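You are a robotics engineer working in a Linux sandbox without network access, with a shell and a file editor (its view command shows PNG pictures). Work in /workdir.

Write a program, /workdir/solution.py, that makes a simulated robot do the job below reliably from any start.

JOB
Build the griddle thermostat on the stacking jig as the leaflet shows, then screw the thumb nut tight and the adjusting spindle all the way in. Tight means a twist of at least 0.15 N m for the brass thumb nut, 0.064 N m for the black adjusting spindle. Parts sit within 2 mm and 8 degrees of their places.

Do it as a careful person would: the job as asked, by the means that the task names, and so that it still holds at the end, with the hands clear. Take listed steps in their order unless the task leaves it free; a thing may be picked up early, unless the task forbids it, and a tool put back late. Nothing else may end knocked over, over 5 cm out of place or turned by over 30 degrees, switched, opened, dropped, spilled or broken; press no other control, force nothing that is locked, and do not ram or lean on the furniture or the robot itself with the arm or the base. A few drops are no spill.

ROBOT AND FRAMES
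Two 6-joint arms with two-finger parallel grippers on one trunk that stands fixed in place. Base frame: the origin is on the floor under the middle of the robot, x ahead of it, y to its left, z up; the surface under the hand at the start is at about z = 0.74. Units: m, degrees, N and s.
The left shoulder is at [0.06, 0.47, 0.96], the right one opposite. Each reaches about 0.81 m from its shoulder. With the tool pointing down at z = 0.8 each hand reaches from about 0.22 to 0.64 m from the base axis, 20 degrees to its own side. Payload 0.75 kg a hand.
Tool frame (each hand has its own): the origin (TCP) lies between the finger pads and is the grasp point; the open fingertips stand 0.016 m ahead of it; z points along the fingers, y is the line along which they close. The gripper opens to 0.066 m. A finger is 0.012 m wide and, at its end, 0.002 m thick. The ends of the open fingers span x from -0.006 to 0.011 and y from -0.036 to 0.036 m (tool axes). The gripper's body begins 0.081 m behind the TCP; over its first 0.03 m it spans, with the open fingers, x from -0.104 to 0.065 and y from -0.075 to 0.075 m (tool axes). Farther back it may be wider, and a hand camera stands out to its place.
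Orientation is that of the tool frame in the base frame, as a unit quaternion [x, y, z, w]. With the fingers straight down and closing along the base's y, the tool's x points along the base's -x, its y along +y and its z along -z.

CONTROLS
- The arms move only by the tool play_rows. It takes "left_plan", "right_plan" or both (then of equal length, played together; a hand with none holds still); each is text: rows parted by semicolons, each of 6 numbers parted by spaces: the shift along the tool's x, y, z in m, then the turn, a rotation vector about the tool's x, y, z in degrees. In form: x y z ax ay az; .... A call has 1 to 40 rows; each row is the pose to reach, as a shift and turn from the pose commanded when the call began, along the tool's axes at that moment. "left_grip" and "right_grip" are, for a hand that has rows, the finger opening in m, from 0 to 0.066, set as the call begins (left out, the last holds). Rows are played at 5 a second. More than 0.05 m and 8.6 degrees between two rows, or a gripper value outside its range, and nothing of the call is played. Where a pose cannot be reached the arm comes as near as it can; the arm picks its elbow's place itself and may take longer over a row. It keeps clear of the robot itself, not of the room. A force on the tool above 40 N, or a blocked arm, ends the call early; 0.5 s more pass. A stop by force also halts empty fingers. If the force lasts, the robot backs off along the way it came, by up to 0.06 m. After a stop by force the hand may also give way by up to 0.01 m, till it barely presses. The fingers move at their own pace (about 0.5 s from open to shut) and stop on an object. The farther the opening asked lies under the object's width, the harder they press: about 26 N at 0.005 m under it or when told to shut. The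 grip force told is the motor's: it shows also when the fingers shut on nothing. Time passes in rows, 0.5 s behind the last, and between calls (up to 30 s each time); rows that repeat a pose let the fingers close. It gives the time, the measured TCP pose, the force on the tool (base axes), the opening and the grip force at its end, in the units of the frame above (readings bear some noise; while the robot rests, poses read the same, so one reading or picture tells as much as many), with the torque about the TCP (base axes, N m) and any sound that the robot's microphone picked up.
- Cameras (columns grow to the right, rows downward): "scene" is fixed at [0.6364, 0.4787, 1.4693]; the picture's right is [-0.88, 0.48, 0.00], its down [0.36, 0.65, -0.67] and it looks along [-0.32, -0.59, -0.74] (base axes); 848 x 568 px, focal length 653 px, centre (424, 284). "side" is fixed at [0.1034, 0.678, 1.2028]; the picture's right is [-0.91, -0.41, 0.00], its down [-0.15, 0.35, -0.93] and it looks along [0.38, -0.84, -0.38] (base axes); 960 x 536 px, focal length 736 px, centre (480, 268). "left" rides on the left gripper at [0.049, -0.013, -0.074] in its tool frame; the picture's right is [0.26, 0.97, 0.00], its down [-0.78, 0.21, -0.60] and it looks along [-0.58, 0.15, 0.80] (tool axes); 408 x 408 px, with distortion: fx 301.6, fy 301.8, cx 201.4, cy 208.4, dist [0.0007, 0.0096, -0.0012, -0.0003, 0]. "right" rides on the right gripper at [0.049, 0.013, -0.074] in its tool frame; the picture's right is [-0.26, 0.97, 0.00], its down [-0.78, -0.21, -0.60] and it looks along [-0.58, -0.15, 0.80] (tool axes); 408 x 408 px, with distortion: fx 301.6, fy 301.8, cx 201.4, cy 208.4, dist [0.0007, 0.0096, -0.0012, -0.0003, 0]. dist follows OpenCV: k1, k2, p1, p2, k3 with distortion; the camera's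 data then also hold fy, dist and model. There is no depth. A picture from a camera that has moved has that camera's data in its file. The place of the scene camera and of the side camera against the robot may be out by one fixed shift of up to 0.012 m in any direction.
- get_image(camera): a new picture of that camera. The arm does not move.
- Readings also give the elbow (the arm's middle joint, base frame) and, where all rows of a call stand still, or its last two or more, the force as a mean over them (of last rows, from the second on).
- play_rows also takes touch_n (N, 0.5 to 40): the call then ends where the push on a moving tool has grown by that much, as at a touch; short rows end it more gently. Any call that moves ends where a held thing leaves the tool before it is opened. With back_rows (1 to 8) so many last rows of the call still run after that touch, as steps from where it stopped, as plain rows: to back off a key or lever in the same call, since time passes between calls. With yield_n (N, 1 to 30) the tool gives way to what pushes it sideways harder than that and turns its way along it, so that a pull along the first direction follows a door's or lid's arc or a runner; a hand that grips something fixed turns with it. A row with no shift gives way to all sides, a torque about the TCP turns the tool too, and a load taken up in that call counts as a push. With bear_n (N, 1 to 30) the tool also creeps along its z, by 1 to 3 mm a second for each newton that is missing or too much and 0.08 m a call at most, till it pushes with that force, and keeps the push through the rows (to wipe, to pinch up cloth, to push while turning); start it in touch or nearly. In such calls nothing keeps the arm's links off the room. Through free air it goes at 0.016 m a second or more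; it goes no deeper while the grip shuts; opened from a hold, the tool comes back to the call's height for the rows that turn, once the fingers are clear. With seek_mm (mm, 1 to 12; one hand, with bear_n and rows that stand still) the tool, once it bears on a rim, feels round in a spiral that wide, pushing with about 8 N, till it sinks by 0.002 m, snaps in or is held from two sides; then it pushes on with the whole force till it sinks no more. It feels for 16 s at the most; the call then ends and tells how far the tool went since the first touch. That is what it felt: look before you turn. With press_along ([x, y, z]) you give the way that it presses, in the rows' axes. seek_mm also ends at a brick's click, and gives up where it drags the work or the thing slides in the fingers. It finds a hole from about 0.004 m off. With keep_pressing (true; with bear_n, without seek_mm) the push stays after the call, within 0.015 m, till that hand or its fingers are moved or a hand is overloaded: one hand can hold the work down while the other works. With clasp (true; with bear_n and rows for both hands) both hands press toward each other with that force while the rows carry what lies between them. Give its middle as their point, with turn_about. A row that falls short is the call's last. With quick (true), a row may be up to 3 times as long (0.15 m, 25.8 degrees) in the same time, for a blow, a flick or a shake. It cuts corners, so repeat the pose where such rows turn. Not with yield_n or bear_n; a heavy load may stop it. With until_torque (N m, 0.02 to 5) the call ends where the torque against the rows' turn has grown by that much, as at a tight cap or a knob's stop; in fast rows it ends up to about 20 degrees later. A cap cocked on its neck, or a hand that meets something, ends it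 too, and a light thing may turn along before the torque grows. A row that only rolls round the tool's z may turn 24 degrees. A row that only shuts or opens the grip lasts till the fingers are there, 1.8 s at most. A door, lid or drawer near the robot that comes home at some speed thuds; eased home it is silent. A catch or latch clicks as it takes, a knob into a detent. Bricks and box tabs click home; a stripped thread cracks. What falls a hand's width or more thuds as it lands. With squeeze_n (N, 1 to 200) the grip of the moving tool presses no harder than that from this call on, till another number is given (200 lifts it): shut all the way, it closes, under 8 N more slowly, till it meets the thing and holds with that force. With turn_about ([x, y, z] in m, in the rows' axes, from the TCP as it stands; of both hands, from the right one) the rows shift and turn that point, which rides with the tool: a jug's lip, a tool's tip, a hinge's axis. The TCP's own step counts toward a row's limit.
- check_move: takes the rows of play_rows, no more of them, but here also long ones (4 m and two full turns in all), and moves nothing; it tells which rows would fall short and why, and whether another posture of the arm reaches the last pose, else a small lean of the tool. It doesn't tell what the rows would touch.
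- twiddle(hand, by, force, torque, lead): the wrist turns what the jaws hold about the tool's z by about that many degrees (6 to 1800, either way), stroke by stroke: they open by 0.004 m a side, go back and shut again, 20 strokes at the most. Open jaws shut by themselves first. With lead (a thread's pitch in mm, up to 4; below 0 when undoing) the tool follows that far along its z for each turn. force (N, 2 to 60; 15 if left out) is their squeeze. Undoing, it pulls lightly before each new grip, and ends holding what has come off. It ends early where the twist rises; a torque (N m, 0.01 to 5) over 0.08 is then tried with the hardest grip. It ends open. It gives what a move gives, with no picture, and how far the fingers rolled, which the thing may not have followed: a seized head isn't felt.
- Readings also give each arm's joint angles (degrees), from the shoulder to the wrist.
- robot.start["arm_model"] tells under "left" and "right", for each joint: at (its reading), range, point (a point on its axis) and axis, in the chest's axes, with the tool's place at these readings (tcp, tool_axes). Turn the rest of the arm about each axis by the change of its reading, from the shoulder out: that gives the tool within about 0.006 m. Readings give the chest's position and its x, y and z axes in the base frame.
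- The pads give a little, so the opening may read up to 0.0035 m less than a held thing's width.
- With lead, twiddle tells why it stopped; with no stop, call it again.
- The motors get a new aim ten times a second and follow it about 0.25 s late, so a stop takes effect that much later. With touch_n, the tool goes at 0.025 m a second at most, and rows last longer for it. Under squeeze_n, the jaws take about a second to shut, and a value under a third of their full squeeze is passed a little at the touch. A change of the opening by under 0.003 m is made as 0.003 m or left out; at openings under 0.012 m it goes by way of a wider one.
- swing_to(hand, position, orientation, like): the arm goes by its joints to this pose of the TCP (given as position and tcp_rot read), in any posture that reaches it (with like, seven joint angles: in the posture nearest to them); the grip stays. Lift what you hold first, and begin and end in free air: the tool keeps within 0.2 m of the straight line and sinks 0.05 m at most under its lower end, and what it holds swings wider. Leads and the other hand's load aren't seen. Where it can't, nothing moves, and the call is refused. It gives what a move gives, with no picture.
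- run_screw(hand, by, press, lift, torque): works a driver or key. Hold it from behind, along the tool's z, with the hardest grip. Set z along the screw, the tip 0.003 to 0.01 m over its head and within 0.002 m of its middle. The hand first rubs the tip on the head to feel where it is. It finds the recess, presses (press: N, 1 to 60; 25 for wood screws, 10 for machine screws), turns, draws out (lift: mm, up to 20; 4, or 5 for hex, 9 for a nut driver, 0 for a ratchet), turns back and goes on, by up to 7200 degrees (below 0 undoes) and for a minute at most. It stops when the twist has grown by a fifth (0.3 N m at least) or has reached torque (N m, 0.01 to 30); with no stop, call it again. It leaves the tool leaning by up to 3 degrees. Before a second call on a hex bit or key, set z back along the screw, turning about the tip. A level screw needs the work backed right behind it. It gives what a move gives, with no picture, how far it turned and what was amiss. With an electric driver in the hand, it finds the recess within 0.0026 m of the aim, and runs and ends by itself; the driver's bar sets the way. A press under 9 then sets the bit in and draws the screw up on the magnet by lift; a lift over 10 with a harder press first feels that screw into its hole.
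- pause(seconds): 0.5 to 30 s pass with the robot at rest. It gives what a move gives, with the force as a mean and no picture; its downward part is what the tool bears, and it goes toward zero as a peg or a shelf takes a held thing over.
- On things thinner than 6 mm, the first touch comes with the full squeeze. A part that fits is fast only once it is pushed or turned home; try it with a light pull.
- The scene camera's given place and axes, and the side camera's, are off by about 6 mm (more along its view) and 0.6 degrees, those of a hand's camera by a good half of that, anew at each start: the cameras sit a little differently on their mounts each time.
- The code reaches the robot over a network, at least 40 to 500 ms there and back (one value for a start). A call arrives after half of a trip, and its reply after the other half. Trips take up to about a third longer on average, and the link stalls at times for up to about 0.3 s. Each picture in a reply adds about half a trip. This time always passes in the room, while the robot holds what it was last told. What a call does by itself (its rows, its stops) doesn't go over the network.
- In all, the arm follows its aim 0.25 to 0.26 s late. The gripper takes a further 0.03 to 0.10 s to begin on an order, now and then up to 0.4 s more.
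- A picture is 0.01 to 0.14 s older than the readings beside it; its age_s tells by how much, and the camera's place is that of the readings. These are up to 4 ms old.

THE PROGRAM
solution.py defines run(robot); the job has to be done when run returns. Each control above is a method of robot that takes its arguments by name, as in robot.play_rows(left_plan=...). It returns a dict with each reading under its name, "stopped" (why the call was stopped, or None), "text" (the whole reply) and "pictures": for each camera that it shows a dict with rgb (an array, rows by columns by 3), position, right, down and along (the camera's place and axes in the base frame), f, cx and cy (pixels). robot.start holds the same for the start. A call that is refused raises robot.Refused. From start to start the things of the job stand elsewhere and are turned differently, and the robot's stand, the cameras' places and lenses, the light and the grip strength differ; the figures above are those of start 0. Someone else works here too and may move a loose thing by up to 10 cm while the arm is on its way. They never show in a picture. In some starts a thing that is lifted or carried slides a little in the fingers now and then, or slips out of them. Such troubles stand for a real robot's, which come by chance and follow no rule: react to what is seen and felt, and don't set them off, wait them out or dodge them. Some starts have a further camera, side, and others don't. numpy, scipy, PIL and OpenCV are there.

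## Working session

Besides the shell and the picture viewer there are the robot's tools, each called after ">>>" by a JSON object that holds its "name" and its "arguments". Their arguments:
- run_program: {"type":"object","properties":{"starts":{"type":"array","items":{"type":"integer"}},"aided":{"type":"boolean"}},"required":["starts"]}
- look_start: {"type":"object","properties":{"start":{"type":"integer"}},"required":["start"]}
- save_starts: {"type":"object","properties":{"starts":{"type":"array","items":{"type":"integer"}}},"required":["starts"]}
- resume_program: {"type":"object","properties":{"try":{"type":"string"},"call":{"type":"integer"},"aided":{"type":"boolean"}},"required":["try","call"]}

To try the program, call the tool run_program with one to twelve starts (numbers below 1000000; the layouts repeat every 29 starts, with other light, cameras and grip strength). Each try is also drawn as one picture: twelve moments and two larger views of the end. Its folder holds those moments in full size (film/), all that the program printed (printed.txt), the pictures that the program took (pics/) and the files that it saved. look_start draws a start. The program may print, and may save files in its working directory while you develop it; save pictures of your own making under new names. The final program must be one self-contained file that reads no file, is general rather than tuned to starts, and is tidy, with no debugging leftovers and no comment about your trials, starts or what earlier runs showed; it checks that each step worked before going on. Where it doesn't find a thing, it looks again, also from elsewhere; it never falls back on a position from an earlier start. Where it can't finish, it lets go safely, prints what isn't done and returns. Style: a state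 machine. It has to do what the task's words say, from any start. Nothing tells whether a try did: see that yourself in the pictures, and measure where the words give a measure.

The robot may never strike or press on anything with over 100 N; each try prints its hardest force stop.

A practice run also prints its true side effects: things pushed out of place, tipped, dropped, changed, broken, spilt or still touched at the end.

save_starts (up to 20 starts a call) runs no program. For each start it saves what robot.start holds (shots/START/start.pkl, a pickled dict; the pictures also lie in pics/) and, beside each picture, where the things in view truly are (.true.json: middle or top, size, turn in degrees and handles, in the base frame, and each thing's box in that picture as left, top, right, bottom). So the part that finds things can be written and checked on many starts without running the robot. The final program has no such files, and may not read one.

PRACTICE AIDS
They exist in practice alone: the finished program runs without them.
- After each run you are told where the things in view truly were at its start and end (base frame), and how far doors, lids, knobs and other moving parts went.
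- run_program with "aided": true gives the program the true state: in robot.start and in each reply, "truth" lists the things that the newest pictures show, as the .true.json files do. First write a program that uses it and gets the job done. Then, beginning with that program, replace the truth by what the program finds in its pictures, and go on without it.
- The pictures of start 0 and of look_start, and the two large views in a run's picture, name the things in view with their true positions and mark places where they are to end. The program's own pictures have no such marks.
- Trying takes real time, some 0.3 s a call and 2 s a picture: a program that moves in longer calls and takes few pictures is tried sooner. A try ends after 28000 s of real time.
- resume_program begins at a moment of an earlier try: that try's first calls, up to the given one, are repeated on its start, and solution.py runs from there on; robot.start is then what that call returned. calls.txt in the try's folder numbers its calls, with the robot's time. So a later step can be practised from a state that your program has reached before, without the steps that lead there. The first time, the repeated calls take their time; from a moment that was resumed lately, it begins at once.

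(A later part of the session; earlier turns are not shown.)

```bash
cd /workdir && cat src/e_belief.py src/i_bench.py
```

```text
# ---------------------------------------------------------------- what is believed of arms and things

def spread_of(shift, turn):
    """Six standard deviations from mm and degrees, each given as one number or as three."""
    return np.r_[np.broadcast_to(shift, 3) * MM, np.broadcast_to(turn, 3) * DEG]


def lever(arm):
    """Carries a nudge over to a point that lies this far from its centre."""
    A = np.eye(6)
    A[:3, 3:] = -skew(arm)
    return A


def both(R):
    return np.kron(np.eye(2), R)


class Thing:
    """A part or fixture. Its pose is kept in the base frame, or in the tool frame while it is held."""

    def __init__(self, kind, T):
        self.kind, self.shape = kind, SHAPES[kind]
        self.own, self.holder, self.at, self.fixed = T, None, None, kind not in GRIPS

    @property
    def T(self):
        return self.holder.tool @ self.own if self.holder else self.own

    def state(self):
        return self.own

    def set(self, state, d):
        self.own = nudged(state, d)


class Belief:
    """One Gaussian over the errors of both arms and the poses of all things, fed with pictures."""

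    SLOTS = 18
    TRACE_NOISE = np.diag(spread_of(0.08, 0.12) ** 2)

    def __init__(self, arms):
        self.arms, self.things = arms, []
        self.P = np.eye(len(arms) * 24 + self.SLOTS * 6)
        self.first = np.ones(len(self.P))
        for k, arm in enumerate(arms):
            arm.at = np.arange(24) + 24 * k
            self.reset(arm.at, arm.DOUBT)
            arm.belief = self

    def reset(self, at, sigma):
        self.P[at], self.P[:, at] = 0, 0
        self.P[at, at] = self.first[at] = sigma ** 2

    def soften(self):
        """Forgets most of what the pictures told, so that they can be fitted once more."""
        self.P = np.linalg.inv(0.1 * np.linalg.inv(self.P) + np.diag(0.9 / self.first))

    def add(self, thing, sigma):
        used = {t.at[0] for t in self.things}
        thing.at = np.arange(6) + next(k for k in range(48, len(self.P), 6) if k not in used)
        self.things.append(thing)
        self.reset(thing.at, sigma)
        return thing

    def drop(self, thing):
        self.things.remove(thing)
        self.reset(thing.at, np.ones(6))

    def put(self, thing, T, sigma, holder=None, on=None):
        """Sets a thing's pose anew: held in a hand, resting on another thing, or alone."""
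        thing.own, thing.holder = T, holder
        self.reset(thing.at, sigma)
        if on is not None:
            A = lever(T[:3, 3] - on.T[:3, 3])
            self.P[thing.at] += A @ self.P[on.at]
            self.P[:, thing.at] += self.P[:, on.at] @ A.T

    def loosen(self, thing, sigma):
        self.P[thing.at, thing.at] += sigma ** 2

    def fade(self, at, keep, sigma):
        self.P[at] *= keep
        self.P[:, at] *= keep
        self.P[at, at] += (1 - keep ** 2) * sigma ** 2

    def effect(self, thing, holder, point):
        """How the unknowns nudge a thing, or the hand that holds it, about a point."""
        A = np.zeros((6, len(self.P)))
        if holder:
            A[:, holder.at] = holder.effect(point)
        if thing:
            A[:, thing.at] = lever(point - thing.T[:3, 3]) @ both(holder.tool[:3, :3] if holder else np.eye(3))
        return A

    def bodies(self):
        """All that may show in a picture: shape, pose, thing and holder."""
        found = [(t.shape, t.T, t, t.holder) for t in self.things]
        for arm in self.arms:
            for side, shapes in FINGERS.items():
                found += [(s, arm.finger_pose(side), None, arm) for s in shapes]
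        return found

    def traces(self, view, arm):
        bodies = self.bodies()
        eye = view.T[:3, 3]
        near = [k for k, (shape, T, _, _) in enumerate(bodies)
                if unit(apply(T, shape.centre) - eye) @ view.T[:3, 2]
                > np.cos(0.8 + np.arcsin(min(1, shape.reach / norm(apply(T, shape.centre) - eye))))]
        found = []
        for k in near:
            shape, T, thing, holder = bodies[k]
            if norm(T[:3, 3] - eye) > 0.45 or shape.step > 0.01:
                continue
            trace = Trace(view, shape, T, [bodies[j][:2] for j in near if j != k])
            if thing is None:
                trace.weight = 1.0 * ((trace.own[:, 2] > -0.022) & (norm(trace.own_out) > 0))
            if np.count_nonzero(trace.weight > 0.5) >= 6:
                trace.body, trace.thing, trace.centre = k, thing, trace.P.mean(0)
                trace.A = self.effect(thing, holder, trace.centre) - arm.camera_effect(trace.centre, len(self.P))
                found.append(trace)
        return found

    def align(self, view, arm, thing, T):
        """Takes in, roughly, that a picture shows a thing at this pose as reckoned from the view's."""
        centre = apply(thing.T, thing.shape.centre)
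        seen = arm.camera @ inv(view.T) @ T
        sideways = np.linalg.svd([centre - arm.camera[:3, 3]])[2][1:]
        pick = np.r_[np.c_[sideways, np.zeros((2, 3))], [[0, 0, 0, 0, 0, 1]]]
        A = pick @ (self.effect(thing, None, centre) - arm.camera_effect(centre, len(self.P)))
        to_centre = pose(thing.shape.centre)
        gain = self.P @ A.T @ np.linalg.inv(A @ self.P @ A.T + np.diag([2 * MM, 2 * MM, DEG]) ** 2)
        d = gain @ pick @ gap(seen @ to_centre, thing.T @ to_centre)
        self.P = self.P - gain @ A @ self.P
        for node in self.arms + self.things:
            node.set(node.state(), d[node.at])

    def observe(self, view, arm):
        """Fits all that shows in a hand camera's picture. Gives each thing's match (0 to 1)."""
        states, P = [n.state() for n in self.arms + self.things], self.P
        matches = self.fit(view, arm, states)
        if max((match for thing, match in matches.items() if thing.kind in FIXTURES), default=1) < 0.42:
            P[arm.at[18:], arm.at[18:]] += spread_of(3, 0.3) ** 2
            self.P = P
            matches = self.fit(view, arm, states)
        view.forget()
        return matches

    def fit(self, view, arm, states):
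        nodes = self.arms + self.things

        def move_to(d):
            for node, state in zip(nodes, states):
                node.set(state, d[node.at])
            view.T = arm.camera

        move_to(np.zeros(len(self.P)))
        d = self.first_guess(view, arm, move_to)
        traces = self.traces(view, arm)
        matches = {}
        for _ in range(2):
            d, H = self.settle(traces, d, move_to)
            matches.update({t.thing: t.quality for t in traces if t.thing})
            poor = [t for t in traces if t.quality < 0.3]
            if not poor:
                break
            traces = [t for t in traces if t not in poor]
        P = np.linalg.inv(H)
        self.P = (P + P.T) / 2
        return matches

    def first_guess(self, view, arm, move_to):
        """Slides each outline over the picture as far as it may be off, the largest first."""
        P, d = self.P.copy(), np.zeros(len(self.P))
        traces = self.traces(view, arm)
        for trace in sorted(traces, key=lambda t: (t.thing is not None, -t.weight.sum())):
            C = (trace.centre - view.T[:3, 3]) @ view.T[:3, :3]
            A = np.c_[np.eye(2), -C[:2] / C[2]] @ view.T[:3, :3].T @ trace.A[:3] * view.f / C[2]
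            doubt = np.sqrt(np.linalg.eigvalsh(A @ P @ A.T)[1])
            if doubt < 2:
                continue
            trace.place(self.bodies()[trace.body][1])
            shift, match = best_shift(trace, int(min(3 * doubt, 55)), doubt)
            if match > 0.25:
                gain = P @ A.T @ np.linalg.inv(A @ P @ A.T + np.eye(2) * (1 + doubt / 15) ** 2)
                d, P = d + gain @ shift, P - gain @ A @ P
                move_to(d)
        self.guess = P
        return d

    def settle(self, traces, d, move_to):
        prior = np.linalg.inv(self.P)
        for t in traces:
            J = t.jacobian(t.centre)
            t.first = np.clip(1.5 * np.sqrt(np.mean(np.sum(J @ (t.A @ self.guess @ t.A.T) * J, 1))), 1.2, 6)
        for share in np.linspace(0, 1, 8):
            H, g = prior.copy(), -prior @ d
            bodies = self.bodies()
            for t in traces:
                t.place(bodies[t.body][1])
                spread = t.first * (0.8 / t.first) ** share
                offset, weight = t.measure(spread)
                J = t.jacobian(t.centre)
                weighted = J.T * (weight * 0.3 / spread ** 2)
                damp = np.linalg.inv(np.eye(6) + weighted @ J @ self.TRACE_NOISE)
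                H += t.A.T @ damp @ weighted @ J @ t.A
                g += t.A.T @ damp @ weighted @ offset
                t.quality = t.match @ t.weight / t.weight.sum()
            d = d + np.linalg.solve(H, g)
            move_to(d)
        return d, H
# ---------------------------------------------------------------- keeping track of the bench

PLATFORM = (SHAPES['platform'], pose(), None)
FINGERTIPS = np.array([[x, y, 16] for x in (-2, 9) for y in (-36, 0, 36)]) * MM
# Points of the table to look at, for the left arm, each with the camera's slant and roll.
SURVEY = ((0.54, 0.02, 22, 20), (0.34, 0.02, 10, 320), (0.3, 0.2, 0, 270), (0.38, 0.38, 0, 200),
          (0.56, 0.2, 15, 220), (0.46, 0.08, 35, 180))


class Shot:
    """A hand camera's picture with the readings that go with it."""

    def __init__(self, arm):
        self.arm, self.view, self.reply, self.jigs = arm, arm.view(), arm.reply, None


class Bench:
    """Both arms, the things on the table, and the looking that keeps their poses known."""

    def __init__(self, robot):
        self.arms = [Arm(robot, name) for name in ('left', 'right')]
        self.belief = Belief(self.arms)
        self.things = self.belief.things
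        self.random = np.random.default_rng(1)
        self.parked = set()

    def other(self, arm):
        return self.arms[arm is self.arms[0]]

    def known(self, kind):
        return [t for t in self.things if t.kind == kind]

    # Getting about.

    def extent(self, arm):
        return np.concatenate([FINGERTIPS, HOUSING] + [apply(t.own, t.shape.hull) for t in self.things if t.holder is arm])

    def ceiling(self):
        """The height over which nothing on the table is in the way, but for the leaflet."""
        return 0.012 + max([apply(t.T, t.shape.hull)[:, 2].max() for t in self.things
                            if not t.holder and t.kind != 'leaflet'] + [0.8])

    def headroom(self, arm, tools):
        P = spread_over(tools, self.extent(arm))
        room = np.minimum(P[..., 2] - self.ceiling(), np.maximum(P[..., 0] - PLATFORM_X, P[..., 2] - PLATFORM_Z) - 0.015)
        for leaflet in self.known('leaflet'):
            room = np.minimum(room, leaflet.shape.depth(apply(inv(leaflet.T), P)) - 0.02)
        return room.min(-1)

    def over(self, arm, T):
        """The pose straight above T at which the hand and its load are clear of the things on the table."""
        return shifted(T, UP * max(self.ceiling() + 0.004 - apply(T, self.extent(arm))[:, 2].min(), 0))

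    def rise(self, arm):
        T = self.over(arm, arm.tool)
        height = T[2, 3] - arm.tool[2, 3]
        if height > 0.008 and arm.ease(T) > 0:
            arm.glide(T)
        elif height > 0.008:
            arm.follow(np.linspace(arm.q, arm.q + np.array([0, -2.2, 0.3, 0, 0, 0]) * height, 8)[1:])

    def swing(self, arm, T, grip=None):
        """Takes the hand from free air to free air by the joints, in as high a bow as is needed."""
        self.rise(arm)
        self.parked.discard(arm)
        q = arm.joints_for(T)
        if not arm.ease(T) > 0:
            raise Stuck('out of reach')
        n = int(max(np.abs(q - arm.q) / (np.array([3, 3, 4, 7, 6, 7.5]) * DEG))) + 4
        share = np.linspace(0, 1, n + 1)[1:, None]
        along = 0.5 * share + 0.25 * (1 - np.cos(np.pi * share))
        paths = [arm.q + (q - arm.q) * along + np.sin(np.pi * share) * np.array([0, -lift, fold, 0, 0, 0]) * DEG
                 for lift, fold in ((0, 0), (3, 0), (7, 0), (12, 0), (14, 14), (24, 24), (24, 0))]
        enough = min(self.headroom(arm, np.array([arm.tool, T])).min(), 0) - 2 * MM
        rooms = [min(self.headroom(arm, np.array([arm.tool_at(q) for q in path])).min(), enough) for path in paths]
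        arm.follow(paths[np.argmax(rooms)], grip)

    def park(self, arm):
        if arm not in self.parked:
            self.swing(arm, pose([0.27, 0.38 * arm.side, 0.99], DOWN), FULL_OPEN)
            self.parked.add(arm)

    def travel(self, arm, T, grip=None):
        self.park(self.other(arm))
        self.swing(arm, T, grip)

    # Looking.

    def look(self, arm):
        return self.belief.observe(arm.view(), arm)

    def shoot(self, target, distance, slant, turn=0, roll=None, arms=None):
        """Takes a shot of a point, as nearly as can be from this distance, slant and turn off the arm's own side."""
        options = np.array(list(itertools.product((0, 0.03, 0.06), (0, 12, 24, 36), (1, 0.5, 0), range(0, 360, 20))))
        best = []
        for arm in arms or self.arms:
            side = np.arctan2(*(arm.shoulder - target)[1::-1])
            tools = np.array([camera_aimed(arm, target, distance + farther, (slant + more) * DEG,
                                           side + share * turn * arm.side * DEG, spin * DEG)
                              for farther, more, share, spin in options])
            ease, room = arm.ease(tools), self.headroom(arm, tools)
            way = np.abs(wrap((options[:, 3] - roll) * DEG)) * 3 if roll is not None else norm(arm.joints_for(tools) - arm.q)
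            score = (np.minimum(ease, 16) - options[:, :2] @ (120, 0.2) + options[:, 2] * abs(turn) * 0.06
                     - np.nan_to_num(way) - 4 * (arm in self.parked))
            score[(ease < 4) | (room < 0)] = -np.inf
            best.append((score.max(), arm, tools[score.argmax()]))
        score, arm, T = max(best, key=lambda b: b[0])
        if score == -np.inf:
            return []
        self.travel(arm, T, FULL_OPEN)
        return [Shot(arm)]

    def sweep(self):
        """Shots of all the table that the arms work on."""
        return [shot for arm in self.arms for x, y, slant, roll in SURVEY
                for shot in self.shoot(np.array([x, y * arm.side, TABLE_Z]), 0.27, slant, 0, roll, [arm])]

    def recalled(self, shots):
        """Goes through shots, each with its arm as it stood then."""
        now = [arm.reply for arm in self.arms]
        for shot in shots:
            shot.arm.read(shot.reply)
            shot.view.T = shot.arm.camera
            yield shot
        for arm, reply in zip(self.arms, now):
            arm.read(reply)

    def sights(self, shots):
        return [Sight(shot.view, [PLATFORM] + [b[:3] for b in self.belief.bodies() if b[3] in (None, shot.arm)])
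                for shot in self.recalled(shots)]

    def calibrate(self, shots, afresh=False):
        if afresh:
            self.belief.soften()
        for shot in self.recalled(shots):
            self.belief.observe(shot.view, shot.arm)

    def gauge_stretch(self):
        """Learns, from a look at the jig with each arm at full stretch, how its readings fail there."""
        middle, seen = apply(self.known('jig')[0].T, SHAPES['jig'].centre), []
        for k, arm in enumerate(self.arms):
            side = np.arctan2(*(arm.shoulder - middle)[1::-1])
            tools = np.array([camera_aimed(arm, middle, 0.22, slant * DEG, side, roll * DEG)
                              for roll in (40, 140, 220, 320) for slant in np.arange(-25, 70, 0.1)])
            miss = np.abs(np.nan_to_num(arm.joints_for(tools)[:, 2]) - 23 * DEG)
            miss += (arm.ease(tools) < 1) + (self.headroom(arm, tools) < 0)
            if miss.min() < 4 * DEG:
                arm.shift, arm.stretch_doubt = np.zeros(3), spread_of(0.3, 0.01)
                self.travel(arm, tools[miss.argmin()], FULL_OPEN)
                self.look(arm)
                seen.append((k, arm.stretch(arm.q), arm.local[:3]))
        apart = np.subtract(*(arm.base[:3, 3] - arm.shoulder for arm in self.arms))

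        def misfit(x):
            shifts = x.reshape(2, 3) * MM
            return np.concatenate([x / 7, (shifts[0] - shifts[1] - apart) / (2.5 * MM)]
                                  + [(fading(shifts[k], *stretch)[0] - faded) / (0.5 * MM) for k, stretch, faded in seen])

        fits = [least_squares(misfit, np.array([a, -a, 0, b, b, 0])) for a in (-7, 0, 7) for b in (-7, 0, 7)]
        for arm, shift in zip(self.arms, min(fits, key=lambda fit: fit.cost).x.reshape(2, 3) * MM):
            arm.shift, arm.stretch_doubt, arm.local = shift, spread_of(0.05, 0.005), np.zeros(6)
            self.belief.reset(arm.at[18:], arm.LOCAL_DOUBT)
            arm.read(arm.reply)

    # Finding things.

    def spot_jig(self, shots):
        """Looks for the jig in each shot by itself. Gives the shots that agree, each with its find, the best first."""
        for shot in shots:
            if shot.jigs is None:
                finds = Search('jig', self.sights([shot]), [], self.random).finds()
                clear = finds and finds[0].edges > 0.4 and finds[0].colour > 0.45
                shot.jigs = [f for f in finds if f.worth > finds[0].worth - 0.25] if clear else []
                shot.view.forget()

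        def support(T):
            near = [(shot, [f for f in shot.jigs if norm(gap(f.T, T) / spread_of(70, 14)) < 1]) for shot in shots]
            return sorted([(shot, finds[0]) for shot, finds in near if finds], key=lambda pair: -pair[1].worth)

        return max([support(shot.jigs[0].T) for shot in shots if shot.jigs], default=[],
                   key=lambda pairs: sum(f.worth for _, f in pairs))

    def find_jig(self, shots):
        """Finds the jig and brings both arms into line with it. Adds to the shots. False if it does not show."""
        agreed = self.spot_jig(shots)
        if not agreed:
            return False
        middle = apply(agreed[0][1].T, SHAPES['jig'].centre)
        for arm in self.arms[::-1]:
            for slant, turn, roll in ((5, 0, 90), (30, 40, 300), (30, -40, 180)):
                shots += self.shoot(middle, 0.22, slant, turn, roll, [arm])
        agreed = self.spot_jig(shots)
        seen = [inv(shot.view.T) @ find.T for shot, find in agreed]
        jig = self.belief.add(Thing('jig', agreed[0][1].T), spread_of((40, 40, 0.05), (0.03, 0.03, 8)))
        for k, shot in enumerate(self.recalled([shot for shot, _ in agreed])):
            self.belief.align(shot.view, shot.arm, jig, shot.view.T @ seen[k])
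        self.calibrate([shot for shot, _ in agreed])
        self.belief.drop(jig)
        return bool(self.find(['jig'], shots, 0.3, [jig.T]))

    def find(self, kinds, shots, least=0.5, hints=()):
        """Looks for things in shots and takes up those that show, the clearest first. Gives the new things."""
        sights, wanted, found = self.sights(shots), list(kinds), []
        for sight in sights if kinds[0] in GRIPS else ():
            sight.narrow()
        searches = {kind: (LeafletSearch if kind == 'leaflet' else Search)(kind, sights, self.things, self.random)
                    for kind in kinds}
        while wanted and sights:
            finds = [f for kind in dict.fromkeys(wanted) for f in searches[kind].finds(hints)
                     if f.edges > least and f.colour > max(0.9 - 1.2 * f.edges, 0.05)]
            before, spoilt = len(found), set()
            for find in sorted(finds, key=lambda f: -f.worth - 3 * SHAPES[f.kind].reach):
                if find.kind not in wanted or find.kind in spoilt:
                    continue
                if searches[find.kind].weigh(find.T[None])[1][0] < 0.55 * find.weight:
                    spoilt |= {find.kind} - {t.kind for t in found}
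                    continue
                wanted.remove(find.kind)
                found.append(self.belief.add(Thing(find.kind, find.T), find.sigma))
                for sight in sights:
                    sight.block(found[-1].shape, find.T)
            if len(found) == before:
                break
        for shot in shots:
            shot.view.forget()
        return found

    def seek(self, kinds, shots, least, rounds):
        """Finds things, taking more shots of what is not yet accounted for while some are missing."""
        wanted, interest = list(kinds), np.exp(-norm(CELLS[..., :2] - (0.42, 0)) ** 2 / 0.4)
        for attempt in range(rounds + 1):
            for thing in self.find(wanted, shots, least - 0.08 * attempt / rounds):
                wanted.remove(thing.kind)
            if not wanted or attempt == rounds:
                break
            need = unexplained(self.sights(shots), self.things)
            for k in range(3):
                spot = CELLS[np.unravel_index((need * interest).argmax(), need.shape)]
                more = self.shoot(spot, 0.2, 12 * k, 40 - 40 * (attempt % 3))
                self.calibrate(more)
                shots += more
                interest *= 1 - 0.65 * np.exp(-(norm(CELLS - spot) / 0.07) ** 2)

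    def find_again(self, part):
        """Takes a part's pose anew from fresh shots of where it was and of the table around. None if it is gone."""
        self.belief.drop(part)
        middle = np.r_[apply(part.T, part.shape.centre)[:2], TABLE_Z + 0.01]
        for distance, views in ((0.18, ((5, 0, None), (30, 45, None))), (0.28, ((5, 0, 60), (15, -45, 200), (15, 45, 300)))):
            shots = [shot for view in views for shot in self.shoot(middle, distance, *view)]
            self.calibrate(shots)
            found = self.find([part.kind], shots, 0.5, [part.T])
            if found:
                self.calibrate(shots)
                return found[0]
        return None

    def watch(self, part):
        """Looks at a part in the hand, where it may have slid. Gives the match."""
        arm, view = part.holder, part.holder.view()
        self.belief.loosen(part, spread_of((0.4, 0.15, 0.4), (0.5, 1, 0.5)))
        match = self.belief.observe(view, arm).get(part, 0)
        if match < 0.5:
            hand = [b[:3] for b in self.belief.bodies() if b[2] is None and b[3] is arm]
            search = Search(part.kind, [Sight(view, hand)], [], self.random)
            sigma, axes = spread_of((4, 0.5, 4), (3, 12, 3)), arm.tool[:3, :3]
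            starts = [part.T] + [search.closer(part.T, sigma * k, axes) for k in (0.5, 1, 1.5)]
            T, edges = max((search.fit(start, sigma, axes) for start in starts), key=lambda fit: fit[1])
            if edges > match + 0.1:
                self.belief.put(part, inv(arm.tool) @ T, spread_of((1, 0.4, 1), 2), holder=arm)
                match = self.belief.observe(view, arm).get(part, 0)
        return match
```

```bash
cd /workdir && cat src/g_plan.py
```

```text
# ---------------------------------------------------------------- choosing grips

TIP = np.array([3.4, 0.4, 16]) * MM
DOWN = np.diag([-1.0, 1.0, -1.0])
JAW = Block((-22.6, 19.5), (6, 26.5), (-40, 16), BLACK, top=((-1.5, 8.3), (0, 1.5)))
JAW_ROOT = Block((-24, 27), (6, 42), (-81, -40), BLACK)
BODY = Block((-104, 65), (-75, 75), (-111, -81), BLACK)
WRIST = Block((-60, 65), (-55, 55), (-230, -111), BLACK)
HOUSING = np.concatenate([P for block in (BODY, WRIST) for P, _, _ in block.edges(0.04)] + [BODY.rim, WRIST.rim])
PICK_PLAY, RELEASE_PLAY = 9 * MM, 6 * MM
# The heights over its seat at which a part that is well on its way may be let go, in mm.
LET_GO = {'bimetal': (0, 4, 8, 12, 16), 'brass': (0, 4, 7), 'copper': (0, 2), 'ring': (0, 3), 'tube': (0, 6)}


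class Grip:
    """A way to hold a part: the tool's pose in the part's frame, and the width between the jaws."""

    def __init__(self, T, width, worth=0.0):
        self.T, self.width, self.worth = T, width, worth


def grip_at(point, turn, lean, width, worth=0.0, beyond=0.0):
    """The grip whose fingertips lie at a point of the part, or beyond it. The hand leans about the jaws' line."""
    R = rot_z(turn * DEG) @ rot_y(lean * DEG) @ DOWN
    return Grip(pose((np.array(point) + R[:, 2] * beyond) * MM - R @ TIP, R), width * MM, worth)


LEANS = [s * a for a in (0, 8, 14, 20, 25, 30, 35, 40, 45, 50, 55) for s in (1, -1)][1:]
SIDEWAYS = [s * a for a in range(65, 126, 10) for s in (1, -1)]
OVERHEAD = range(135, 226, 15)


def corner_drop(lean):
    """How far the lowest corner of a leaning fingertip lies under its middle, in mm."""
    return 4.9 * abs(np.sin(lean * DEG))


def edge_grips(places, thick, under):
    """Grips on a strip's edges, with the fingers reaching more or less far past it, from above and from below."""
    depths = ((3, 0), (2.1, 1), (1.4, 3))
    return ([grip_at((x, 0, corner_drop(lean) - depth), turn, lean, 16, worth - loss)
             for x, worth in places for depth, loss in depths for turn in (0, 180) for lean in LEANS]
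            + [grip_at((x, 0, thick + depth - corner_drop(lean)), turn, lean, 16, -loss)
               for x in under for depth, loss in depths for turn in (0, 180) for lean in OVERHEAD])


def knob_grips(x, foot, top, width, worth, turns=range(0, 360, 15)):
    """Grips on something that stands up from a strip."""
    return [grip_at((x, 0, foot + 0.9 + corner_drop(lean)), turn, lean, width, worth - max(corner_drop(lean) - 2, 0))
            for turn in turns for lean in LEANS if foot + corner_drop(lean) < top - 3.7]


def tab_grips(x):
    return knob_grips(x, 1.1, 11, 1.1, -3, (90, 270)) + knob_grips(x, 1.1, 11, 10, -6, (0, 180))


def round_grips(height, centre, width, leans=()):
    """Grips on a round part: from above with the fingertips at this height, and from other sides past its centre."""
    return ([grip_at((0, 0, max(height, corner_drop(lean) + 0.5)), 0, lean, width) for lean in LEANS]
            + [grip_at((0, 0, centre), 0, lean, width, -1, min(3.5, width * 0.2)) for lean in leans])


NEAR_HOLE = ((11, -0.5), (14, 0), (17, -0.5))
GRIPS = {
    'bracket': [grip_at((0, 0, 20), turn, lean, 6) for turn in range(0, 360, 15) for lean in LEANS]
    + [grip_at((0, 0, 20), turn, lean, 6, -2, 2.5) for turn in (90, 270) for lean in SIDEWAYS],
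    'bimetal': edge_grips(NEAR_HOLE, 1.2, (30, 35)) + knob_grips(44, 1.2, 9, 7, -4),
    'brass': edge_grips(NEAR_HOLE, 1.1, (30, 36)) + tab_grips(-34.45),
    'copper': edge_grips(NEAR_HOLE + ((21, -1.5),), 1.1, (30, 36)) + tab_grips(-25.45),
    'bridge': edge_grips(((13, 0), (17, 0), (22, -0.5), (27, -1.5)), 2.4, (30, 37, 44, 51, 58))
    + knob_grips(44, 2.4, 11.6, 14.6, -3),
    'tube': round_grips(14, 15, 11.8, SIDEWAYS),
    'ring': round_grips(3.2, 4, 22),
    'nut': round_grips(6, 8, 23.6, OVERHEAD),
    'spindle': round_grips(28, 30, 25, SIDEWAYS + list(OVERHEAD)),
}


def hand_room(tool, opening, cloud):
    """The least gaps of the fingers and of the rest of the hand to a cloud, and of the fingers to the table."""
    Q = apply(inv(tool), cloud)
    half = np.c_[Q[:, 0], np.abs(Q[:, 1] - TIP[1]) - opening / 2, Q[:, 2]]
    fingers = JAW.depth(half[norm(half) < 0.07]).min(initial=1)
    rest = min(BODY.depth(Q).min(initial=1), WRIST.depth(Q).min(initial=1), JAW_ROOT.depth(half).min(initial=1))
    tips = JAW.rim + [0, opening / 2, 0]
    return fingers, rest, apply(tool, np.r_[tips, tips * [1, -1, 1]])[:, 2].min() - TABLE_Z


def housing_room(tools):
    """How far the hand's housing keeps from the table and from the robot's platform."""
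    P = spread_over(tools, HOUSING)
    return np.minimum(P[..., 2] - TABLE_Z, np.maximum(P[..., 0] - PLATFORM_X, P[..., 2] - PLATFORM_Z)).min(-1)


def cloud_of(things, near, radius=0.25):
    P = np.concatenate([apply(t.T, np.r_[t.shape.skin, t.shape.P[::2]]) for t in things])
    rim = np.linspace([PLATFORM_X, -0.6, PLATFORM_Z], [PLATFORM_X, 0.6, PLATFORM_Z], 150)
    P = np.r_[P, rim, rim - 0.03 * UP, rim - 0.06 * UP]
    return P[norm(P[:, :2] - near[:2]) < radius]


def like_poses(kind, T):
    """The poses in which a part looks the same as at T. Those of a lying one have its y axis nearly level."""
    if kind not in ROUND:
        return np.array([T])
    if abs(T[2, 2]) > 0.95:
        spins = np.arange(0, 360, 10) * DEG
    else:
        spins = np.arctan2(T[2, 1], T[2, 0]) + np.add.outer((0, 180), (0, 12, -12, 24, -24, 36, -36)).ravel() * DEG
    found = [T @ pose(R=rot_z(a)) for a in spins]
    if kind in TWO_ENDED:
        found += [S @ pose(2 * SHAPES[kind].centre, DOWN) for S in found]
    return np.array(found)


def reach_score(arm, tools):
    """How well the arm gets to these poses from above, and how well its camera sees then: about 0 at best."""
    above = tools.copy()
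    above[..., 2, 3] += 0.07
    ease = np.minimum(arm.ease(tools), arm.ease(above))
    lean = np.arccos(np.clip(-tools[..., 2, 2], -1, 1)) / DEG
    score = (np.minimum(ease - 14, 0) * 0.6 - lean / 24 - np.maximum(lean - 55, 0) / 2
             + 0.5 * (tools[..., 2, 0] > 0.05) - 8 * tools[..., 2, 1] ** 2)
    score[(ease < 4) | (lean > 68)] = -np.inf
    room = housing_room(tools[score > -np.inf]) / MM
    score[score > -np.inf] += np.where(room > 6, np.minimum(room - 20, 0) * 0.4, -np.inf)
    return score


def room_score(tool, opening, cloud):
    fingers, rest, table = np.min([hand_room(shifted(tool, h * MM * UP), opening, cloud) for h in (2, 14)], 0) / MM
    if fingers < 0.8 or rest < 6 or table < 1.8:
        return -np.inf
    return min(fingers - 4, 0) * 1.5 + min(rest - 20, 0) * 0.4


class Stance:
    """How well each arm can use each grip on a part at one place."""

    def __init__(self, arms, kind, T, others, grips=None, seat=False):
        self.arms, self.grips, self.play = arms, grips or GRIPS[kind], RELEASE_PLAY if seat else PICK_PLAY
        poses, lifts = like_poses(kind, T), LET_GO.get(kind, (0,)) if seat else (0,)
        self.poses = np.array([shifted(S, lift * MM * UP) for lift in lifts for S in poses])
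        self.tools = self.poses @ np.array([g.T for g in self.grips])[:, None]
        self.scores = np.array([reach_score(arm, self.tools) for arm in arms]) - 0.4 * np.repeat(lifts, len(poses))
        self.others, self.cloud, self.checked = others, None, set()

    def check(self, arm, grip):
        """Takes the hand's room into the best score of this arm and grip. False if it was in already."""
        at = grip, self.scores[arm, grip].argmax()
        if at in self.checked:
            return False
        if self.cloud is None:
            self.cloud = cloud_of(self.others, self.poses[0, :3, 3])
        self.checked.add(at)
        self.scores[(slice(None),) + at] += room_score(self.tools[at], self.grips[grip].width + self.play, self.cloud)
        return True


class Carry:
    """The best arm and grip for taking a part through some stances, with its pose at the first and the last."""

    def __init__(self, *stances, floor=-np.inf):
        worth = np.array([g.worth for g in stances[0].grips])
        while True:
            total = sum(s.scores.max(2) for s in stances) + worth
            at = np.unravel_index(total.argmax(), total.shape)
            self.score = total[at]
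            if self.score <= floor or not any(s.check(*at) for s in stances[::-1]):
                break
        self.arm, self.grip = stances[0].arms[at[0]], stances[0].grips[at[1]]
        self.start, self.to = (s.poses[s.scores[at].argmax()] for s in (stances[0], stances[-1]))
        self.route = 'goal'


def resting_places(part, rests, others, goal):
    """Poses on free table where the part could be laid down, each with its detour, the least first."""
    cloud = cloud_of(others, goal, 1)[::3, :2]
    spots = np.array(list(itertools.product(np.arange(0.27, 0.6, 0.04), np.arange(-0.4, 0.41, 0.04))))
    detours = 10 * norm(spots - goal[:2]) + 5 * norm(spots - part.T[:2, 3])
    for detour, (x, y) in zip(np.sort(detours), spots[detours.argsort()]):
        near = cloud[norm(cloud - (x, y)) < 0.09]
        for rest in rests:
            for yaw in range(0, 1 if part.kind in ROUND and abs(rest[2, 2]) > 0.95 else 360, 30):
                T = pose(R=rot_z(yaw * DEG)) @ rest
                T[:2, 3] += (x, y) - apply(T, part.shape.centre)[:2]
                if not len(near) or norm(apply(T, part.shape.P[::12])[:, None, :2] - near).min() > 0.024:
                    yield detour, T


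def by_the_table(arms, part, begin, end, best, good=-12.0):
    """A better way than the best so far, on which the part is laid down and taken anew, if there is one."""
    rests = RESTS[part.kind][:1] + [rest_like(part.kind, part.T)]
    places = resting_places(part, rests[:1 if rests[0] is rests[1] else 2], end.others, end.poses[0, :3, 3])
    floor = best.score
    ceiling = Carry(begin).score + Carry(end).score - 8 if floor < good else floor
    for count, (detour, T) in enumerate(places):
        if floor >= min(good - count / 25, ceiling) or count > 500:
            break
        cost = 4 + detour
        there = Stance(begin.arms, part.kind, T, end.others, begin.grips)
        first = Carry(begin, there, floor=floor + cost)
        if first.score > floor + cost:
            rest = floor + cost - first.score
            second = Carry(Stance(arms, part.kind, T, end.others), end, floor=rest)
            if second.score > rest:
                floor, best, first.route = first.score + second.score - cost, first, 'table'
    return best


def plan_carry(arms, part, goal, things, direct=True, shunned=()):
    """How to take the part toward its goal: straight there, by the table, or by the other hand. None if no way."""
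    others = [t for t in things if t is not part]
    begin, end = Stance(arms, part.kind, part.T, others), Stance(arms, part.kind, goal, others, seat=True)
    begin.scores -= 4 * np.array([shunned.count(g) for g in begin.grips])[:, None]
    if part.kind not in TWO_ENDED and part.T[2, 2] < -0.6:
        best = Carry(begin)
        best.route = 'hand'
    else:
        best = Carry(begin, end)
        if not direct:
            best.score = -np.inf
        best = by_the_table(arms, part, begin, end, best)
    return best if best.score > -np.inf else None


class Holding(Stance):
    """A part as it lies in a hand."""

    def __init__(self, part, width):
        self.arms, self.grips, self.poses = [part.holder], [Grip(inv(part.own), width)], np.array([part.T])
        self.scores = np.zeros((1, 1, 1))

    def check(self, arm, grip):
        return False


def plan_placing(arms, part, width, goal, things, direct=True):
    """Where to take a part that is in a hand: to its goal or, failing that, to the table. None if nowhere."""
    others, begin = [t for t in things if t is not part], Holding(part, width)
    best = Carry(begin, Stance(begin.arms, part.kind, goal, others, begin.grips, seat=True))
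    if not direct:
        best.score = -np.inf
    best = by_the_table(arms, part, begin, Stance(arms, part.kind, goal, others, seat=True), best, -16.0)
    return best if best.score > -np.inf else None


def plan_handover(taker, part, width, goal, things):
    """The other hand's grip on a held part, and the part's pose in the air for the change of hands."""
    giver, held = part.holder, inv(part.own)
    fingers = [apply(held @ pose([0, side * width / 2, 0]), np.r_[s.skin, s.P]) for side in FINGERS for s in FINGERS[side]]
    cloud = np.concatenate(fingers + [apply(held, HOUSING)])
    end = Stance([taker], part.kind, goal, [t for t in things if t is not part], seat=True)
    worth = np.array([g.worth - 20 * (g.T[2, 2] > -0.5) for g in end.grips]) + np.maximum(end.scores[0].max(1), -10)
    spins = [pose(R=rot_z(a * DEG)) for a in range(0, 360 if part.kind in ROUND else 1, 45)]
    airs = np.tile(np.eye(4), (3000, 1, 1))
    airs[:, :3, :3] = Rotation.random(len(airs), random_state=0).as_matrix()
    airs[:, :3, 3] = np.random.default_rng(0).uniform((0.32, -0.08, 0.93), (0.44, 0.08, 1.02), (len(airs), 3))

    def comfort(arm, T):
        tools = airs @ np.array([T, T @ pose([0, 0, -0.07])])[:, None]
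        toward = -arm.side * tools[0, :, 1, 2]
        return np.minimum(np.minimum(arm.ease(tools), (housing_room(tools) - 0.015) / MM).min(0), 25) + 10 * toward

    giving, found = comfort(giver, held), []
    for k in np.argsort(-worth):
        for T in (S @ end.grips[k].T for S in spins):
            gaps = [hand_room(T @ pose([0, 0, -h]), end.grips[k].width + PICK_PLAY, cloud)[:2] for h in (0, 0.02)]
            if np.min(gaps) > 5 * MM:
                both_arms = np.minimum(giving, comfort(taker, T))
                found.append((worth[k] + 0.5 * both_arms.max(), Grip(T, end.grips[k].width), airs[both_arms.argmax()]))
        if len(found) > 15:
            break
    return max(found, key=lambda f: f[0])[1:] if found else (None, None)


class Strokes:
    """The arm, grip and arc with which an upright round part is best turned about its axis."""

    def __init__(self, arms, kind, axis, height, things):
        self.axis, self.score = axis, -np.inf
        width, cloud = GRIPS[kind][0].width / MM, cloud_of(things, axis[:3, 3])
        angles = np.arange(0, 720, 3) * DEG
        spins = np.array([axis @ pose(R=rot_z(a)) for a in angles])
        found = []
        for arm, lean in itertools.product(arms, LEANS):
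            grip = grip_at((0, 0, height), 0, lean, width)
            ease = np.where(housing_room(spins @ grip.T) > 0.012, arm.ease(spins @ grip.T), -90)
            smooth = np.r_[np.abs(np.diff(arm.joints_for(spins @ grip.T), axis=0)).max(1) < 14 * DEG, False]
            for margin in (12, 9, 7, 5):
                good = np.r_[False, (ease > margin) & smooth, False]
                for a, b in zip(*(np.flatnonzero(np.diff(good.astype(int)) == d) for d in (1, -1))):
                    spare = max(b - a - 48, 0) // 2
                    arc = angles[a + spare:b - spare]
                    if len(arc) > 5 and arc[0] < 2 * np.pi:
                        worth = 10 * np.log(len(arc) - 2) + 0.9 * margin - abs(lean) / 20 + (lean < 0)
                        found.append((worth, arm, grip, arc))
        for worth, arm, grip, arc in sorted(found, key=lambda f: -f[0])[:40]:
            room = min(room_score(axis @ pose(R=rot_z(a)) @ grip.T, grip.width + PICK_PLAY, cloud)
                       for a in np.linspace(arc[0], arc[-1], 5)) if worth > self.score else 0
            if worth + room > self.score:
                self.score, self.arm, self.grip, self.opening = worth + room, arm, grip, grip.width + PICK_PLAY
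                self.arc = np.linspace(arc[-1], arc[0], len(arc) // 2 + 1)
        if self.score == -np.inf:
            raise Stuck('no room to turn the %s' % kind)

    def tools(self, origin):
        """The tool's poses along the arc, for the part's origin at this point."""
        return np.array([pose(origin, self.axis[:3, :3] @ rot_z(a)) @ self.grip.T for a in self.arc])


def camera_aimed(arm, target, distance, slant, around, roll):
    """The tool's pose from which its camera shows the target in the clear part of the picture."""
    R = rot_z(around) @ rot_y(slant) @ DOWN @ rot_z(roll) @ rot_x(-12 * DEG)
    eye = target + rot_z(around) @ rot_y(slant) @ UP * distance
    return pose(eye, R) @ inv(arm.mount)
```

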